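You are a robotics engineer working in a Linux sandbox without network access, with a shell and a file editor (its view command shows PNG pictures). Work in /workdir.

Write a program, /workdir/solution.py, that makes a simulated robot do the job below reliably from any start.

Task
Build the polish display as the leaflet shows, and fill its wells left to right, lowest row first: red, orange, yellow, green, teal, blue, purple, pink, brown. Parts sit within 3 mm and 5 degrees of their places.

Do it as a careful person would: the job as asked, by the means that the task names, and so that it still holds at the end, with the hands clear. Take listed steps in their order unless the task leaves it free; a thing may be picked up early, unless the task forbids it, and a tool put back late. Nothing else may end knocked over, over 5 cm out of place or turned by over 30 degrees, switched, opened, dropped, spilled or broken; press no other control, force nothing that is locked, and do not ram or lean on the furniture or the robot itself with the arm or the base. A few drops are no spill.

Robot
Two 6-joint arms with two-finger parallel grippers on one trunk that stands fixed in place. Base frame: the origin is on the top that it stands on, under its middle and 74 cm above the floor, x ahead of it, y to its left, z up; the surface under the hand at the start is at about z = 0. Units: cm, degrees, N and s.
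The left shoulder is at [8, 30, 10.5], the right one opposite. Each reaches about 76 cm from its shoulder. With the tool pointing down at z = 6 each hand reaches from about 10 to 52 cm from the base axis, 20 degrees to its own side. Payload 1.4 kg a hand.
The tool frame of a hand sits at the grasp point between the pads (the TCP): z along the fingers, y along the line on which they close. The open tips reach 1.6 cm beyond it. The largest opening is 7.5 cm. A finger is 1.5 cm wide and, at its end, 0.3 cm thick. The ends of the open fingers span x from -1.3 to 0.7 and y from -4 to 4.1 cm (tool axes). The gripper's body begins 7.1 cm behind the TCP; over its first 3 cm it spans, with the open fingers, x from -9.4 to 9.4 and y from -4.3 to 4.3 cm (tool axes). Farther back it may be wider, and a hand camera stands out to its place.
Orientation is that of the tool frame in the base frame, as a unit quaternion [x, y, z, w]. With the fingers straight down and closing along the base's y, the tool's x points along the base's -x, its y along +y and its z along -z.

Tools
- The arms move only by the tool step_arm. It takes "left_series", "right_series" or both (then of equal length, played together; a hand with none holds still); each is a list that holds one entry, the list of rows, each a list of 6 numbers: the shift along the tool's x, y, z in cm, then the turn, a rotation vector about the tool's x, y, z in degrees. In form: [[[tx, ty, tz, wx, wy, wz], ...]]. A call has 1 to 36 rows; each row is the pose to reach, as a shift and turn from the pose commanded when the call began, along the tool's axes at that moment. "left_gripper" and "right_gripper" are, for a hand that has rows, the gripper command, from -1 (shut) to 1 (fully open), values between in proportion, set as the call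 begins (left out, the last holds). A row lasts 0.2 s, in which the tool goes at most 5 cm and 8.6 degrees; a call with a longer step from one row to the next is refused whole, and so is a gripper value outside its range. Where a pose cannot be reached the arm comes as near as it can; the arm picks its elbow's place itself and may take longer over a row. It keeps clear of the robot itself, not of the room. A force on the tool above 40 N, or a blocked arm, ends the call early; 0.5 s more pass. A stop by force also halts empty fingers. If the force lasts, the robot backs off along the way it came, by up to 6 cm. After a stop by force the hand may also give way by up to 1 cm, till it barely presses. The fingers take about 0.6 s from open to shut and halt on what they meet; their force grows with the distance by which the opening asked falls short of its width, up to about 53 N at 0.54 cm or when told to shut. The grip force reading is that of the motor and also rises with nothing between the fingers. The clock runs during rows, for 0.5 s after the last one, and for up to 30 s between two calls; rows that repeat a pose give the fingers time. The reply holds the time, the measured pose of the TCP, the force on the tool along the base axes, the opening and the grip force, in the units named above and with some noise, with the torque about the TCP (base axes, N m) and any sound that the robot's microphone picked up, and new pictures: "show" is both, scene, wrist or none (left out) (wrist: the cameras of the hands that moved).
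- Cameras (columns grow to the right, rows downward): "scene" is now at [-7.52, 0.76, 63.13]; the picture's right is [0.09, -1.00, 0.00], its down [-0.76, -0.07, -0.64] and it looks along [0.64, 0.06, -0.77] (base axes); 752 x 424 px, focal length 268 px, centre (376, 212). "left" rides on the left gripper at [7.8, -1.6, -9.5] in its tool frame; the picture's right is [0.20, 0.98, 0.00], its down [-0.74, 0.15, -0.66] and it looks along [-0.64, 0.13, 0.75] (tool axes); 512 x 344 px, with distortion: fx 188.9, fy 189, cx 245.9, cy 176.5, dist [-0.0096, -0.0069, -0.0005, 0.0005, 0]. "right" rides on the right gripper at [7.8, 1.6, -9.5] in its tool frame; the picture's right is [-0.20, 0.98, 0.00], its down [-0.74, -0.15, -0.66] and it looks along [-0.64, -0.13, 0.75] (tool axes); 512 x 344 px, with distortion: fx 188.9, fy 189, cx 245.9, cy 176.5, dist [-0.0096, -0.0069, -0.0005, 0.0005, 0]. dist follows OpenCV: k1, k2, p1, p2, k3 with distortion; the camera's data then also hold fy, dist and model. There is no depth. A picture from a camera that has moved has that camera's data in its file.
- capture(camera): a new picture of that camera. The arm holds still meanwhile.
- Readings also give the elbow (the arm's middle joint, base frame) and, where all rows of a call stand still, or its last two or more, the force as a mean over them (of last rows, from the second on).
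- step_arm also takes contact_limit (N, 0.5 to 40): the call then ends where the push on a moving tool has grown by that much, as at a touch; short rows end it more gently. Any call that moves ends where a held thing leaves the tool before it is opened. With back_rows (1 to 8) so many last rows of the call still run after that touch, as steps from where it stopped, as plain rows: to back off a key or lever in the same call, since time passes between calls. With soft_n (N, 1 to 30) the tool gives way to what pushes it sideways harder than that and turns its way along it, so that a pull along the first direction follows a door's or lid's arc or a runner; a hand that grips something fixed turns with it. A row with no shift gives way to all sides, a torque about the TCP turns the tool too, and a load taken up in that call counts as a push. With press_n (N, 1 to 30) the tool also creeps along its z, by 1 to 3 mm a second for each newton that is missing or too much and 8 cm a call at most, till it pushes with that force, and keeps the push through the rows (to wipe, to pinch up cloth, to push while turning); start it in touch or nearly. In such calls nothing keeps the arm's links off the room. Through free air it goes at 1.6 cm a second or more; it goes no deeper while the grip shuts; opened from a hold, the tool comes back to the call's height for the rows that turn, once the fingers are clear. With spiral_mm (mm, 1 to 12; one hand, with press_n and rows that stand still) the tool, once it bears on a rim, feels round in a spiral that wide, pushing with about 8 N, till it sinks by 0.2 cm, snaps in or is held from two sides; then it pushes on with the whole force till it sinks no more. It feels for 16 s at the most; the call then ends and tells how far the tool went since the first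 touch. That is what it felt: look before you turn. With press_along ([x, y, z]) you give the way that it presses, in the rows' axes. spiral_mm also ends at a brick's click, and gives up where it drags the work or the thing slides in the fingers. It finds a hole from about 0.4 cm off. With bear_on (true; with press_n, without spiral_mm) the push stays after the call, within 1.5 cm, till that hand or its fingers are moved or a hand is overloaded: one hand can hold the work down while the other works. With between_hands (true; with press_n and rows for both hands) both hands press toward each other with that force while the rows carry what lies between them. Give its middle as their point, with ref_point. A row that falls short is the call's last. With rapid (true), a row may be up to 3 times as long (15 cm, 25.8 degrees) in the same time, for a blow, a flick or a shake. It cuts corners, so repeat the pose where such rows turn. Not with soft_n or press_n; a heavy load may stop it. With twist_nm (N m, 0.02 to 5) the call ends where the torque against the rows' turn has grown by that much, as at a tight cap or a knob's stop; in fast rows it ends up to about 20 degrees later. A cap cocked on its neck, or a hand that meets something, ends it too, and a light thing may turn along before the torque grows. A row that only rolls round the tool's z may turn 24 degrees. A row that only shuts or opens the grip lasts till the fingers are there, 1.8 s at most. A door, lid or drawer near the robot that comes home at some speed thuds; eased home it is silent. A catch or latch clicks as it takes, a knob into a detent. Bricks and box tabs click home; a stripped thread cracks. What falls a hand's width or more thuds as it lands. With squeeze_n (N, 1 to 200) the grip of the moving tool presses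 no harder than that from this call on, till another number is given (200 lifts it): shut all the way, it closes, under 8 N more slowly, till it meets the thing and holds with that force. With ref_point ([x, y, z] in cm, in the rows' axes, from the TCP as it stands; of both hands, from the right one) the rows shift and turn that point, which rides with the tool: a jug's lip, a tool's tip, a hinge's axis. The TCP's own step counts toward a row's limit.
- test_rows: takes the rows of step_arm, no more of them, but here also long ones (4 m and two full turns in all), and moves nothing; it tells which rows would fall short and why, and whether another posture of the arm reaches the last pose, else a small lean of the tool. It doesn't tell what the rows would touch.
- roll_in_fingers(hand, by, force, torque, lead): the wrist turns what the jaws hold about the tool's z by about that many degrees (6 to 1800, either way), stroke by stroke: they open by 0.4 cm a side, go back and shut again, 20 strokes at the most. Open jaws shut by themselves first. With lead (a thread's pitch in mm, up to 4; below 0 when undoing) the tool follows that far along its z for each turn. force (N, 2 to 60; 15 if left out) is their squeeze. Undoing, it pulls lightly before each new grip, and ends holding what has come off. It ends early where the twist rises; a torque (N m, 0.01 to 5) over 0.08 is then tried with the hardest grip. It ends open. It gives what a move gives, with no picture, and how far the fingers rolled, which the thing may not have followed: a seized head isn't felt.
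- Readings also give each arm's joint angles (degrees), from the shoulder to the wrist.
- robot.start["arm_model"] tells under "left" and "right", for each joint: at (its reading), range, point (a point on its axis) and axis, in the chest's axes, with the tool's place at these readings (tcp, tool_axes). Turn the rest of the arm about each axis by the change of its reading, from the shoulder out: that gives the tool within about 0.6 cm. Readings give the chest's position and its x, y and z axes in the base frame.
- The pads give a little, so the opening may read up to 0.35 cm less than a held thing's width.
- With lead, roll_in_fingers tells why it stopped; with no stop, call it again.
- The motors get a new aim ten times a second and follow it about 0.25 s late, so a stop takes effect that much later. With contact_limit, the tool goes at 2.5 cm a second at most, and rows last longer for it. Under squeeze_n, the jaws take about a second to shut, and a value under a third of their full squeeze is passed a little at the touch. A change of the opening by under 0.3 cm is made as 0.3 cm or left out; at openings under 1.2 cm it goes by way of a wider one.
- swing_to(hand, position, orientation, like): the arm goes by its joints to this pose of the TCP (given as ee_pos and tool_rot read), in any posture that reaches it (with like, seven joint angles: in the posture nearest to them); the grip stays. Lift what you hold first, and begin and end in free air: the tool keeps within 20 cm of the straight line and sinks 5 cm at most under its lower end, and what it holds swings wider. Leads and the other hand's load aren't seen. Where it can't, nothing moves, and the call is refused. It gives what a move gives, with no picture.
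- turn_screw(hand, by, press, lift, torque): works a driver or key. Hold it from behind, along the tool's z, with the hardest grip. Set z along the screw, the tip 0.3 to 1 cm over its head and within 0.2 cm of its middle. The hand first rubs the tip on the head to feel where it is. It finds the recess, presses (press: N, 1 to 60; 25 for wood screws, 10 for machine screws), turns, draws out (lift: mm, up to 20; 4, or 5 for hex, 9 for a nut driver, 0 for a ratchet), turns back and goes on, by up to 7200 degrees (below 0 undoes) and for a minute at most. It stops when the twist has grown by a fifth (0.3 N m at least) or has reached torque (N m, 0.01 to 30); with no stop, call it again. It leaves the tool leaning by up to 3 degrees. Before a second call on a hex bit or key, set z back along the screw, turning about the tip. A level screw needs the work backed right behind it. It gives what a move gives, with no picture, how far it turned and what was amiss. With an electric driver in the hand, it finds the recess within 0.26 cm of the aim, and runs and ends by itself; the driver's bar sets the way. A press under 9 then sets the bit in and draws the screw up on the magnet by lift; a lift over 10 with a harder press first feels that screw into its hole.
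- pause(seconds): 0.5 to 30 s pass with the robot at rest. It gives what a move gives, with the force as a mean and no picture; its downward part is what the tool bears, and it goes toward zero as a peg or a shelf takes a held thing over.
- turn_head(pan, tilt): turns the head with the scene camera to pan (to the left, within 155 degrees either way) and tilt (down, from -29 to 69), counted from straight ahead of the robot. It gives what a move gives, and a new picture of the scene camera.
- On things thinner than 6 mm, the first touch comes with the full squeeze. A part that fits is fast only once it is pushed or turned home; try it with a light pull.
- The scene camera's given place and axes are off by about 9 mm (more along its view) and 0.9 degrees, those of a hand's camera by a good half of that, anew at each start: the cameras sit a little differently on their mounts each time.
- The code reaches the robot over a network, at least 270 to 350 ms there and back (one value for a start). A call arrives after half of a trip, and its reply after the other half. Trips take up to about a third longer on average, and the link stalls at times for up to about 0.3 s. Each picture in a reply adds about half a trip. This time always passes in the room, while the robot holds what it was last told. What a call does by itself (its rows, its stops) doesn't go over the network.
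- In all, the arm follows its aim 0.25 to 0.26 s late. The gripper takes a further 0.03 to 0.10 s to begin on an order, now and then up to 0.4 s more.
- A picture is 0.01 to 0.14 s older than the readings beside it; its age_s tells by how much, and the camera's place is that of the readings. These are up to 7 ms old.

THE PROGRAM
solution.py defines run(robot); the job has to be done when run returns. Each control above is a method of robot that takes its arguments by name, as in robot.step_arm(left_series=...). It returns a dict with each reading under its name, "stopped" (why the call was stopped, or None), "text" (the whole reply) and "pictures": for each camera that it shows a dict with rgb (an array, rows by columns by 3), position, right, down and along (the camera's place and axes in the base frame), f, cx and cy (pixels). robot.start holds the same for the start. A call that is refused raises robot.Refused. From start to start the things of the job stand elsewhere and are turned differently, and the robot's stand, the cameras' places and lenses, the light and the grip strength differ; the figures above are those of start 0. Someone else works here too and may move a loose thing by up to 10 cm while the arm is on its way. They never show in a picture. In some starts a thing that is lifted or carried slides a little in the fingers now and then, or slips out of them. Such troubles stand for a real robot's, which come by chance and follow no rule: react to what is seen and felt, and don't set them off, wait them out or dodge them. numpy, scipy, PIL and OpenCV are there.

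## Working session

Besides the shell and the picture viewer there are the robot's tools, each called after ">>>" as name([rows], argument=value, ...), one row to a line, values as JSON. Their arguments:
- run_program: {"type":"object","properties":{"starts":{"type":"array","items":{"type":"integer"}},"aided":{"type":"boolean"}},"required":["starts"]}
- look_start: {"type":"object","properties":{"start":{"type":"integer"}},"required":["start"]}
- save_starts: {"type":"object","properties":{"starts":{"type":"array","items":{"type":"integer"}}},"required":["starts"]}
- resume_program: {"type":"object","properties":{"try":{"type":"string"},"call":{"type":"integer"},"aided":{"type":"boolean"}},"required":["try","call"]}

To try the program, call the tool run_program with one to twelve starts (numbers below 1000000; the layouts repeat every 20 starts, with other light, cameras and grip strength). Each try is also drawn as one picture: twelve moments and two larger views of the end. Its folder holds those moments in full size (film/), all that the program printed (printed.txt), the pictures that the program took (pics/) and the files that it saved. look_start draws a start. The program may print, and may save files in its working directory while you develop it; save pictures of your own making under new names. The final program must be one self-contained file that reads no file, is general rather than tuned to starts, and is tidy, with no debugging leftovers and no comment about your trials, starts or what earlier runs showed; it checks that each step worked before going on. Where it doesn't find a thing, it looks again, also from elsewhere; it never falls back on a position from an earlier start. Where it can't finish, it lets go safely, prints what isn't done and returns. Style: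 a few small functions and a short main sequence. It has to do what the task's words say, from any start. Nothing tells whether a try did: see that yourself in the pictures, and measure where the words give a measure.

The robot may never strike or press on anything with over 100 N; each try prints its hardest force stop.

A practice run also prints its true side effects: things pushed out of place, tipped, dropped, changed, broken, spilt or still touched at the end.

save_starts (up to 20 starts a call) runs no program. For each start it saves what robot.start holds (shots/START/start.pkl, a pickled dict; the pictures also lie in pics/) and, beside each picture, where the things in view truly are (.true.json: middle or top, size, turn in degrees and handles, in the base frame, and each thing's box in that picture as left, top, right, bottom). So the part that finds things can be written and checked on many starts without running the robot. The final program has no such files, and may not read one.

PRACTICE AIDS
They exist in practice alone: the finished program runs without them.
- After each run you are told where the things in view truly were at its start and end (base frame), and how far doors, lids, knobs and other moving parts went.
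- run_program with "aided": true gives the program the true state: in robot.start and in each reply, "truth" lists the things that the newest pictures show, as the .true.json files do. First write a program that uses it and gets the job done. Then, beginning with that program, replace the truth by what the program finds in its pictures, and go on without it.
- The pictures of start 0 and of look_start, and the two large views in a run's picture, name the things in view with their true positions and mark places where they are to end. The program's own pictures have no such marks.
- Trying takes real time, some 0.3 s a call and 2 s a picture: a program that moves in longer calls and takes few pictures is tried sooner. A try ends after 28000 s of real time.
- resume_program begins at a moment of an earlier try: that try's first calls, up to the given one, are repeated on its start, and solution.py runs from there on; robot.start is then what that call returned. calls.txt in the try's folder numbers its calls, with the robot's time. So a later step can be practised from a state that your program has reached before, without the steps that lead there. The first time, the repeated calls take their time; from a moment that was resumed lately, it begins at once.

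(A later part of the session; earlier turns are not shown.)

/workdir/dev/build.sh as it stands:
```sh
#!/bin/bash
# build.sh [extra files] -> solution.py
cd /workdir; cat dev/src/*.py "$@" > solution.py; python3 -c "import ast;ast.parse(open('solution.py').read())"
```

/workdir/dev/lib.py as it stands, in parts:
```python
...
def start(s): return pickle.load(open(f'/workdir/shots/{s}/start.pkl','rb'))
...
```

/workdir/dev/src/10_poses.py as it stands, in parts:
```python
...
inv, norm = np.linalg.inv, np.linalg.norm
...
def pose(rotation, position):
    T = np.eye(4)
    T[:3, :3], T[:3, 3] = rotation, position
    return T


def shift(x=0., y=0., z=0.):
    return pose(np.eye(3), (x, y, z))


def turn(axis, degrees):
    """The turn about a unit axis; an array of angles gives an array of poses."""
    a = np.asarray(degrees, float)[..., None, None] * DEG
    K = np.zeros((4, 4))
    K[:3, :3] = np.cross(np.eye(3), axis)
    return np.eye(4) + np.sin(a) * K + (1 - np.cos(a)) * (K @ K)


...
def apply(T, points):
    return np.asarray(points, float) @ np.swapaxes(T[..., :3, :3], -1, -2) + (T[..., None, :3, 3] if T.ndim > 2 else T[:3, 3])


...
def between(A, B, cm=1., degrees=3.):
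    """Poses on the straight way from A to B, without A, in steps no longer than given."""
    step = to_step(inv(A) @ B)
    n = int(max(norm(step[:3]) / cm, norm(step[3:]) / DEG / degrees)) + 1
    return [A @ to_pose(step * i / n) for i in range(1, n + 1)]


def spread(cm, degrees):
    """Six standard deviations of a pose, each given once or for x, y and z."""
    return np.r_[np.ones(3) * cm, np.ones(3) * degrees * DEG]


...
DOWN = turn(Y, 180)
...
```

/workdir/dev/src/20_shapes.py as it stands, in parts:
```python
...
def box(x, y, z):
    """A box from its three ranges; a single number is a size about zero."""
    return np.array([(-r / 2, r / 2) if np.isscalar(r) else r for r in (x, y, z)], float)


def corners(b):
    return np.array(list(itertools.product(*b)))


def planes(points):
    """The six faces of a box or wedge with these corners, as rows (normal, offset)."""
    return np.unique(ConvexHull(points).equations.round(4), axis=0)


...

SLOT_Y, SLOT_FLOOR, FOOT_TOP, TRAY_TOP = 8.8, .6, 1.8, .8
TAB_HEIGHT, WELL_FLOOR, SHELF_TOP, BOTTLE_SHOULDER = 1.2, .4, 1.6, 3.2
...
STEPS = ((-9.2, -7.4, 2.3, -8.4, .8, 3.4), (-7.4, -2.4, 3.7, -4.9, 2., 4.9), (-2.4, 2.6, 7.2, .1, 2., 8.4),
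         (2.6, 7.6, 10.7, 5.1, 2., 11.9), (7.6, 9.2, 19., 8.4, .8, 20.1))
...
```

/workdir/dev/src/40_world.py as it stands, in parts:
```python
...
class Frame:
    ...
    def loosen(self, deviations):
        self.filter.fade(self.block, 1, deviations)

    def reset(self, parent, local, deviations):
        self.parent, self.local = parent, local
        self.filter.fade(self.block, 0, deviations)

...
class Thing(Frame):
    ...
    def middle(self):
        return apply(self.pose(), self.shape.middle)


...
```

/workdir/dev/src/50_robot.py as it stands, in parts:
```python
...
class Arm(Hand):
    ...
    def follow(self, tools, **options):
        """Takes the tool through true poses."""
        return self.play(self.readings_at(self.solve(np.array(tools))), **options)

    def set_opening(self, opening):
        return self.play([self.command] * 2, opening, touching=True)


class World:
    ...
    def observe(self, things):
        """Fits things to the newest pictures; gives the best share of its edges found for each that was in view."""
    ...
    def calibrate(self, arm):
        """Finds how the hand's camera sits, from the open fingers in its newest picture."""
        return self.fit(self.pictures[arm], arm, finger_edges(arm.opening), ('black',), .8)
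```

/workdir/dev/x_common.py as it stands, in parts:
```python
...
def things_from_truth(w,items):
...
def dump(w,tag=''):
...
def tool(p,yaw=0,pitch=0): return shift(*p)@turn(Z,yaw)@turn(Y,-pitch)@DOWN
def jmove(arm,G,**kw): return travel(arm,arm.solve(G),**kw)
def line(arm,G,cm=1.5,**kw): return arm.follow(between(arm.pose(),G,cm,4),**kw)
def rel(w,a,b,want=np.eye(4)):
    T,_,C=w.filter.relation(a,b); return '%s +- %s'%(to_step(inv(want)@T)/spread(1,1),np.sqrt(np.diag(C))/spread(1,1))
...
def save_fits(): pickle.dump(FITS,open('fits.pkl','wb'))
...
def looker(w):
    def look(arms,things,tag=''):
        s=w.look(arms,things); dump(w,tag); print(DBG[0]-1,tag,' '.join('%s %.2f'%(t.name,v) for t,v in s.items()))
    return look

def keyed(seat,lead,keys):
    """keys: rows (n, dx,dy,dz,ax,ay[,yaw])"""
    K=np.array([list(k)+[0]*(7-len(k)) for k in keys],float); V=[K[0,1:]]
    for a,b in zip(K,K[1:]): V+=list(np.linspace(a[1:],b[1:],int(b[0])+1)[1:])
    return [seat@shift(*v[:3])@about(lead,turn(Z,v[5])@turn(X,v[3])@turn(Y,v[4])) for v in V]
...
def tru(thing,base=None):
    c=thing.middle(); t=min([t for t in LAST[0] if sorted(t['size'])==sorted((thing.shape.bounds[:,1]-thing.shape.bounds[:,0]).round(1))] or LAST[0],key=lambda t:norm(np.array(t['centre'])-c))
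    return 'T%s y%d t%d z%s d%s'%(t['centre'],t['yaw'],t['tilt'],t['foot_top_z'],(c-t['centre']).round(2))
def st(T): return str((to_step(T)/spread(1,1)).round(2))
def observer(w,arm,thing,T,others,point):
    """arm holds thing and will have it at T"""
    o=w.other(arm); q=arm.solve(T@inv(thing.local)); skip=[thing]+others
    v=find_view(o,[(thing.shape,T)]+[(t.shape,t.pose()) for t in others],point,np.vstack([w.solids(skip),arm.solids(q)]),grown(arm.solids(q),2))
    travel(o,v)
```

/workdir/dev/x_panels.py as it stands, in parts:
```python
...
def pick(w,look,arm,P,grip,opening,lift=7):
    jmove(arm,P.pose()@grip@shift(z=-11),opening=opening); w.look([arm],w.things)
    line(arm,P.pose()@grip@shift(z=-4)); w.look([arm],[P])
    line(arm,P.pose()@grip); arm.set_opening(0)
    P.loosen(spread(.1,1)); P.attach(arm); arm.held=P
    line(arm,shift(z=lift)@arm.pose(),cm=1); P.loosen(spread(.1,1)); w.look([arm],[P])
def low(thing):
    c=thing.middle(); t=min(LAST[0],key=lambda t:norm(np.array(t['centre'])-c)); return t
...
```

>>> run_program(starts=[0], aided=true)

```text
start 0: the program ran to its end; ended at 453 s after 227 calls; force stops 1, the hardest at 42 N; side effects: none; picture: runs/013_start0/film.png
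truly, at the start (base frame, cm): marble display foot middle [34.3, 9.0, 0.9], turned -90.0 degrees; stepped side panel middle [30.6, 47.5, 11.0], turned -94.0 degrees; stepped side panel middle [30.3, 42.1, 11.0], turned -94.0 degrees; white display shelf middle [29.3, 27.0, 1.6], turned -4.0 degrees; square red gel bottle middle [37.3, -24.2, 4.0], turned -90.0 degrees; square orange gel bottle middle [30.6, -31.0, 4.0], turned -173.0 degrees; square yellow gel bottle middle [49.8, -25.0, 4.0], turned 151.0 degrees; white display shelf middle [37.3, -10.0, 1.6], turned 0.0 degrees; square green gel bottle middle [39.4, -30.3, 4.0], turned -123.0 degrees; square teal gel bottle middle [16.5, -13.1, 3.2], turned -173.0 degrees; square blue gel bottle middle [42.5, -24.2, 4.0], turned -90.0 degrees; white display shelf middle [39.1, -17.8, 1.6], turned 2.0 degrees; square purple gel bottle middle [53.3, -38.4, 1.3], turned -118.0 degrees; square pink gel bottle middle [32.1, -24.2, 4.0], turned -90.0 degrees; square brown gel bottle middle [24.7, -20.2, 4.0], turned 47.0 degrees; gold front rail middle [29.7, 32.5, 1.7], turned -4.0 degrees
truly, at the end (base frame, cm): marble display foot middle [34.3, 9.0, 0.9], turned -90.0 degrees; stepped side panel middle [34.3, 0.2, 10.6], turned -90.0 degrees; stepped side panel middle [34.3, 17.8, 10.6], turned -90.0 degrees; white display shelf middle [29.3, 27.0, 1.6], turned -4.0 degrees; square red gel bottle middle [37.3, -24.2, 4.0], turned -90.0 degrees; square yellow gel bottle middle [49.8, -25.0, 4.0], turned 151.0 degrees; white display shelf middle [37.3, -10.0, 1.6], turned 0.0 degrees; square green gel bottle middle [39.4, -30.3, 4.0], turned -123.0 degrees; square teal gel bottle middle [16.5, -13.1, 3.2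], turned -173.0 degrees; square blue gel bottle middle [42.5, -24.2, 4.0], turned -90.0 degrees; white display shelf middle [39.1, -17.8, 1.6], turned 2.0 degrees; square purple gel bottle middle [53.3, -38.4, 1.3], turned -118.0 degrees; square pink gel bottle middle [32.1, -24.2, 4.0], turned -90.0 degrees; square brown gel bottle middle [24.7, -20.2, 4.0], turned 47.0 degrees; gold front rail middle [29.7, 32.5, 1.7], turned -4.0 degrees; pink header sign middle [30.0, 37.1, 2.6], turned -4.0 degrees
(1, 0, 4, 0.3, 1, 0) [0.1 0.2 0.1] 1.8 1.3 0.6 0.5 0.5 top 20.6 Fz 12.0
(-1, 0, 4, 0.3, 1, 0) [-0.   0.2  0.1] 1.8 1.7 1.7 1.7 1.0 top 21.7 Fz 25.0
(1, 6, 4, 0.3, 1, 0.15) [-0.2  0.   0.2] 1.8 1.8 1.8 1.8 1.8 top 21.9 Fz 30.0
(-1, 6, 4, 0.3, 1, 0.15) [-0.   0.1 -0. ] 1.7 1.5 1.0 0.7 0.5 top 20.6 Fz 7.2
(1, 6, 4, 0.3, 1, -0.15) [-0.2 -0.1  0.2] 1.7 1.6 0.7 0.5 0.5 top 20.6 Fz 13.5
(-1, 6, 4, 0.3, 1, -0.15) [0.  0.2 0.1] 1.7 1.6 1.0 0.6 0.5 top 20.6 Fz 9.9
(1, 12, 4, 0.3, 1, 0.15) [-0.1  0.1  0.1] 1.7 1.6 0.8 0.5 0.5 top 20.7 Fz 10.5
(-1, 12, 4, 0.3, 1, 0.15) [ 0.1  0.1 -0.1] 1.6 1.7 1.0 0.7 0.5 top 20.6 Fz 0.7
(1, 6, 4, 0.3, 1, 0) [-0.1  0.1 -0.1] 1.7 1.6 1.1 0.7 0.5 top 20.6 Fz 6.3
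0 free foot 0.86 panel 0.80
[ 0.04  0.01 -0.18  0.23  0.04  0.1 ] +- [0.05 0.04 0.04 0.2  0.21 0.22] T[34.3, 17.8, 10.6] y-90 t0 z[0.5, 20.6] d[ 0.03  0.   -0.13]
(1, 0, 4, 0.3, 1, 0) [0.2 0.1 0.1] 1.8 1.4 0.8 0.7 0.5 top 20.6 Fz 3.4
(-1, 0, 4, 0.3, 1, 0) [0.3 0.2 0.1] 1.6 1.4 1.0 0.8 0.5 top 20.6 Fz 6.0
(1, 6, 4, 0.3, 1, 0.15) [ 0.2  0.2 -0. ] 1.8 1.6 0.9 0.9 0.5 top 20.6 Fz 2.1
(-1, 6, 4, 0.3, 1, 0.15) [ 0.2  0.2 -0.1] 1.6 1.4 0.9 0.7 0.5 top 20.6 Fz 3.3
(1, 6, 4, 0.3, 1, -0.15) [0.2 0.2 0. ] 1.7 1.4 0.6 0.7 0.5 top 20.6 Fz 5.0
(-1, 6, 4, 0.3, 1, -0.15) [0.3 0.2 0. ] 1.8 1.5 1.0 0.8 0.5 top 20.6 Fz 4.7
(1, 12, 4, 0.3, 1, 0.15) [0.2 0.2 0. ] 1.7 1.7 1.0 0.8 0.5 top 20.6 Fz 4.5
(-1, 12, 4, 0.3, 1, 0.15) [ 0.2  0.2 -0.1] 1.7 1.8 1.0 0.9 0.5 top 20.6 Fz 1.1
(1, 6, 4, 0.3, 1, 0) [ 0.3  0.3 -0.1] 1.7 1.5 0.8 0.7 0.5 top 20.6 Fz 6.0
1 free foot 0.65 panel 0.67
[ 0.02 -0.01 -0.24  1.34 -0.29  1.94] +- [0.06 0.07 0.04 0.23 0.24 0.25] T[34.3, 0.2, 10.6] y-90 t0 z[0.5, 20.6] d[ 0.04 -0.18 -0.22]
```

```bash
cd /workdir
sed -i 's/SLOT_Y, SLOT_FLOOR, FOOT_TOP, TRAY_TOP = 8.8, .6,/SLOT_Y, SLOT_FLOOR, FOOT_TOP, TRAY_TOP = 8.8, .52,/' dev/src/20_shapes.py
cat > dev/x_res.py <<'E'
def resume_setup(robot):
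    r=robot.step_arm(left_series=[[[0.]*6]],right_series=[[[0.]*6]],show='both'); robot.start.update(r) if 0 else None
    class Rb:
        def __getattr__(s,k): return getattr(robot,k)
    rb=Rb(); rb.start=r; w=World(rb); look=looker(w); th=things_from_truth(w,r['truth'])
    w.furniture.append(planes(apply(shift(54,9,0)@turn(Y,37),corners(box((0,1),44,(0,30))))))
    foot=th['foot'][0]
    for P in th['panel']:
        y=(inv(foot.pose())@P.pose())[1,3]
        if abs(y)<10: P.reset(foot,shift(0,np.sign(y)*SLOT_Y,SLOT_FLOOR),spread((.03,.03,.02),(.3,.05,.15)))
    jmove(w.left,tool((30,28,24),-30,35),opening=7.5); jmove(w.right,tool((30,-24,24),30,35),opening=7.5)
    w.look(w.arms,[]); print([round(w.calibrate(a),2) for a in w.arms]); w.observe([foot]+w.things)
    return w,th,look
def sweep_keys(entry,tilt,inset,amp,dz=.3,sink=1.2):
    """tilt>0: rear low"""
    s=np.sign(tilt); x=-s*inset
    return [(0,x,0,entry+1.5,0,tilt),(4,x,0,entry-dz,0,tilt),(3,x,amp,entry-dz-.05,0,tilt),(6,x,-amp,entry-dz-.15,0,tilt),(5,x,amp*.7,entry-dz-.25,0,tilt),(2,x,0,entry-dz-.3,0,tilt),
            (4,s*.5,0,entry-dz-.4,0,tilt),(4,s*.4,0,entry-dz-.6,0,0),(3,0,0,-.3,0,0)]
def plate_keys(entry,tilt,inset,amp,dz=.3):
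    return [(k[0],-k[1],*k[2:]) for k in sweep_keys(entry,tilt,inset,amp,dz)]
E
cat > dev/x5.py <<'E'
def run(robot):
    w,th,look=resume_setup(robot); L,R=w.arms; foot=th['foot'][0]; F=foot.pose(); panels=th['panel']
    S=max(th['shelf'],key=lambda t:t.pose()[1,3]); S.local=S.local if S.local[0,1]>0 else S.local@turn(Z,180)
    S.local=S.local@turn(Z,180) if S.local[0,1]>0 else S.local
    grip=tool((0,0,1.9),-90,15); print(st(S.pose()@grip@DOWN))
    pick(w,look,L,S,grip,5.8,9); print('in hand',rel(w,L,S,grip))
    def goal(T): return foot.pose()@T@inv(S.local)
    for level in (3,2,1):
        _,_,h,x,_,top=STEPS[level]; seat=shift(x,0,SLOT_FLOOR+h)
        jmove(L,tool((32,24,26),-60,35))
        observer(w,L,S,F@shift(z=3)@seat,[foot]+panels,apply(F@seat,(0,0,1)))
        jmove(L,goal(shift(-1,0,4)@seat))
        for trial,(tilt,amp,ey) in enumerate([(-8,.8,0),(-8,.8,.15),(-8,.8,-.15),(-8,.4,0),(-12,1.2,.1),(-8,.8,0)]):
            S.loosen(spread(.15,(2,.5,.5))); w.look([L,R],[foot,S]+panels)
            path=[shift(y=ey)@T for T in keyed(seat,(-1,0,0),plate_keys(1.2,tilt,.5,amp))]
            for i in range(2):
                line(L,goal(path[0])); w.look([L,R],[foot,S]+panels)
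            if trial==0: dump(w); print(rel(w,S,foot,path[0]))
            d=S.middle()-low(S)['centre']-(foot.middle()-low(foot)['centre']); G=[goal(T) for T in path]; out=[]
            for a,b in ((1,5),(5,8),(8,14),(14,21),(21,25),(25,32)):
                r=L.follow(G[a:b],touching=True,show='both'); t=low(S); out.append('%.1f/%d(%s)'%(t['centre'][2]-.8-seat[2,3],t['tilt'],','.join('%.1f'%(low(p)['centre'][1]-apply(F,(0,np.sign(p.local[1,3])*8.8,0))[1]) for p in panels)))
            print(level,tilt,amp,ey,d.round(1),' '.join(out),low(S)['foot_top_z'],'Fz',L.force[2])
            if level>1 or trial<5: L.follow(between(G[-1],shift(z=3.5)@G[-1],.5))
    L.set_opening(5.8); S.reset(foot,seat,spread(.1,1)); L.held=None
    line(L,L.pose()@shift(z=-10)); look([L,R],[foot,S]+panels,'free'); print(rel(w,S,foot,seat),tru(S)); save_fits()
E
dev/build.sh dev/x_common.py dev/x_panels.py dev/x_res.py dev/x5.py
```

```text
(no output)
```

>>> resume_program(try="013_start0", call=227, aided=true)

```text
start 0: the program ran to its end; ended at 943 s after 242 calls; force stops 1, the hardest at 42 N; side effects: none; picture: runs/014_start0/film.png
truly, at the start (base frame, cm): marble display foot middle [34.3, 9.0, 0.9], turned -90.0 degrees; stepped side panel middle [30.6, 47.5, 11.0], turned -94.0 degrees; stepped side panel middle [30.3, 42.1, 11.0], turned -94.0 degrees; white display shelf middle [29.3, 27.0, 1.6], turned -4.0 degrees; square red gel bottle middle [37.3, -24.2, 4.0], turned -90.0 degrees; square orange gel bottle middle [30.6, -31.0, 4.0], turned -173.0 degrees; square yellow gel bottle middle [49.8, -25.0, 4.0], turned 151.0 degrees; white display shelf middle [37.3, -10.0, 1.6], turned 0.0 degrees; square green gel bottle middle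 [39.4, -30.3, 4.0], turned -123.0 degrees; square teal gel bottle middle [16.5, -13.1, 3.2], turned -173.0 degrees; square blue gel bottle middle [42.5, -24.2, 4.0], turned -90.0 degrees; white display shelf middle [39.1, -17.8, 1.6], turned 2.0 degrees; square purple gel bottle middle [53.3, -38.4, 1.3], turned -118.0 degrees; square pink gel bottle middle [32.1, -24.2, 4.0], turned -90.0 degrees; square brown gel bottle middle [24.7, -20.2, 4.0], turned 47.0 degrees; gold front rail middle [29.7, 32.5, 1.7], turned -4.0 degrees
truly, at the end (base frame, cm): marble display foot middle [34.3, 9.0, 0.9], turned -90.0 degrees; stepped side panel middle [34.3, 0.2, 10.6], turned -90.0 degrees; stepped side panel middle [34.3, 17.8, 10.6], turned -90.0 degrees; white display shelf middle [29.7, 5.8, 6.1], turned -90.0 degrees; square red gel bottle middle [37.3, -24.2, 4.0], turned -90.0 degrees; square orange gel bottle middle [30.6, -31.0, 4.0], turned -173.0 degrees; square yellow gel bottle middle [49.8, -25.0, 4.0], turned 151.0 degrees; white display shelf middle [37.3, -10.0, 1.6], turned 0.0 degrees; square green gel bottle middle [39.4, -30.3, 4.0], turned -123.0 degrees; square teal gel bottle middle [16.5, -13.1, 3.2], turned -173.0 degrees; square blue gel bottle middle [42.5, -24.2, 4.0], turned -90.0 degrees; white display shelf middle [39.1, -17.8, 1.6], turned 2.0 degrees; square purple gel bottle middle [53.3, -38.4, 1.3], turned -118.0 degrees; square pink gel bottle middle [32.1, -24.2, 4.0], turned -90.0 degrees; square brown gel bottle middle [24.7, -20.2, 4.0], turned 47.0 degrees; gold front rail middle [29.7, 32.6, 1.7], turned -4.0 degrees
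3
3 -8 0.4 0 [ 0.2  3.5 -1.5] 2.5/82(0.0,0.0) 2.4/82(0.0,0.0) 2.4/82(0.0,0.0) 2.3/82(0.0,0.0) 2.3/82(0.0,0.0) 1.9/89(-0.5,0.0) [11.0, 16.9] Fz 7.8
3 -12 1.2 0.1 [ 0.3  3.5 -1.5] 2.5/78(0.0,0.0) 2.4/78(0.0,0.0) 2.5/78(0.0,0.0) 2.3/78(0.0,0.0) 2.3/78(0.0,0.0) 1.9/89(-0.4,0.0) [11.0, 16.9] Fz 8.2
3 -8 0.8 0 [ 0.2  3.4 -1.5] 2.5/82(0.0,0.0) 2.5/82(0.0,0.0) 2.5/82(0.0,0.0) 2.3/82(0.0,0.0) 2.3/82(0.0,0.0) 1.9/89(-0.4,0.0) [11.0, 16.9] Fz 7.6
[ 0.03  0.03  0.02 -0.07  0.05 -0.29] +- [0.43 0.43 0.43 5.48 1.95 1.95]
2 -8 0.8 0 [ 0.2  3.4 -1.5] 2.6/82(0.0,0.0) 2.5/82(0.0,0.0) 2.4/82(0.0,0.0) 2.3/82(0.0,0.0) 2.2/82(0.0,0.0) 1.9/89(-0.5,0.0) [7.4, 13.4] Fz 7.2
2 -8 0.8 0.15 [ 0.2  3.4 -1.5] 2.7/82(0.0,0.0) 2.5/82(0.0,0.0) 2.5/82(0.0,0.0) 2.4/82(0.0,0.0) 2.2/82(0.0,0.0) 1.9/89(-0.4,0.0) [7.3, 13.4] Fz 6.3
2 -8 0.8 -0.15 [ 0.3  3.5 -1.5] 2.7/82(0.0,0.0) 2.5/82(0.0,0.0) 2.6/82(0.0,0.0) 2.3/82(0.0,0.0) 2.3/81(0.0,0.0) 1.9/89(-0.4,0.0) [7.3, 13.4] Fz 5.6
2 -8 0.4 0 [ 0.3  3.4 -1.5] 2.7/82(0.0,0.0) 2.6/82(0.0,0.0) 2.5/82(0.0,0.0) 2.4/82(0.0,0.0) 2.3/82(0.0,0.0) 1.9/89(-0.4,0.0) [7.3, 13.4] Fz 7.1
2 -12 1.2 0.1 [ 0.4  3.4 -1.5] 2.7/78(0.0,0.0) 2.5/78(0.0,0.0) 2.6/78(0.0,0.0) 2.4/78(0.0,0.0) 2.4/77(0.0,0.0) 1.9/89(-0.4,0.0) [7.3, 13.4] Fz 7.1
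2 -8 0.8 0 [ 0.3  3.5 -1.5] 2.7/82(0.0,0.0) 2.5/82(0.0,0.0) 2.5/82(0.0,0.0) 2.3/82(0.0,0.0) 2.3/81(0.0,0.0) 1.9/89(-0.4,0.0) [7.3, 13.4] Fz 6.5
[-0.04  0.04 -0.05  0.06  0.29  0.11] +- [0.56 0.57 0.56 7.35 2.3  2.3 ]
1 -8 0.8 0 [ 0.3  3.3 -1.6] 2.7/82(0.0,0.0) 2.5/82(0.0,0.0) 2.5/82(0.0,0.0) 2.3/82(0.0,0.0) 2.2/82(0.0,0.0) 1.8/89(-0.4,0.0) [3.7, 10.0] Fz 5.8
1 -8 0.8 0.15 [ 0.3  3.4 -1.6] 2.7/82(0.0,0.0) 2.7/81(0.0,0.0) 2.6/82(0.0,0.0) 2.4/82(0.0,0.0) 2.3/81(0.0,0.0) 1.8/89(-0.4,0.0) [3.6, 10.0] Fz 6.1
1 -8 0.8 -0.15 [ 0.2  3.4 -1.7] 2.8/82(0.0,0.0) 2.6/82(0.0,0.0) 2.5/82(0.0,0.0) 2.4/81(0.0,0.0) 2.4/81(0.0,0.0) 1.8/89(-0.3,0.0) [3.6, 10.0] Fz 3.0
1 -8 0.4 0 [ 0.3  3.3 -1.7] 2.8/82(0.0,0.0) 2.6/82(0.0,0.0) 2.6/82(0.0,0.0) 2.5/82(0.0,0.0) 2.4/81(0.0,0.0) 1.8/89(-0.4,0.0) [3.6, 10.0] Fz 5.9
1 -12 1.2 0.1 [ 0.4  3.3 -1.6] 2.9/78(0.0,0.0) 2.7/77(0.0,0.0) 2.6/78(0.0,0.0) 2.4/78(0.0,0.0) 2.4/77(0.0,0.0) 1.8/89(-0.4,0.0) [3.5, 10.0] Fz 6.6
1 -8 0.8 0 [ 0.3  3.3 -1.6] 2.8/82(0.0,0.0) 2.6/82(0.0,0.0) 2.6/82(0.0,0.0) 2.4/81(0.0,0.0) 2.4/81(0.0,0.0) 1.8/89(-0.4,0.0) [3.6, 10.0] Fz 6.3
3 free foot 0.83 shelf 0.13 panel 0.88 panel 0.96
[ 0. -0. -0.  0. -0. -0.] +- [0.1 0.1 0.1 1.  1.  1. ] T[29.7, 5.8, 6.1] y-90 t90 z[1.8, 10.5] d[-0.3   3.24 -1.07]
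```

```bash
cd /workdir && wc -l dev/src/*.py dev/*.py && cat dev/build.sh
```

```text
  122 dev/src/10_poses.py
  148 dev/src/20_shapes.py
  183 dev/src/30_vision.py
  169 dev/src/40_world.py
  123 dev/src/50_robot.py
  143 dev/src/60_plan.py
   35 dev/base.py
   24 dev/e1.py
   22 dev/e2.py
   22 dev/e3.py
   25 dev/e4.py
   94 dev/fit0.py
   41 dev/kin.py
   19 dev/lib.py
   13 dev/sh.py
   16 dev/sheet.py
   15 dev/t1.py
   11 dev/t10.py
   37 dev/t11.py
   22 dev/t12.py
   28 dev/t13.py
    7 dev/t14.py
   16 dev/t2.py
   36 dev/t3.py
   26 dev/t4.py
    9 dev/t5.py
   27 dev/t6.py
    9 dev/t7.py
   18 dev/t8.py
   24 dev/t9.py
   28 dev/x1.py
   20 dev/x2.py
    2 dev/x3.py
   22 dev/x4.py
   25 dev/x5.py
   91 dev/x_common.py
   32 dev/x_panels.py
   20 dev/x_res.py
 1724 total
#!/bin/bash
# build.sh [extra files] -> solution.py
cd /workdir; cat dev/src/*.py "$@" > solution.py; python3 -c "import ast;ast.parse(open('solution.py').read())"
```

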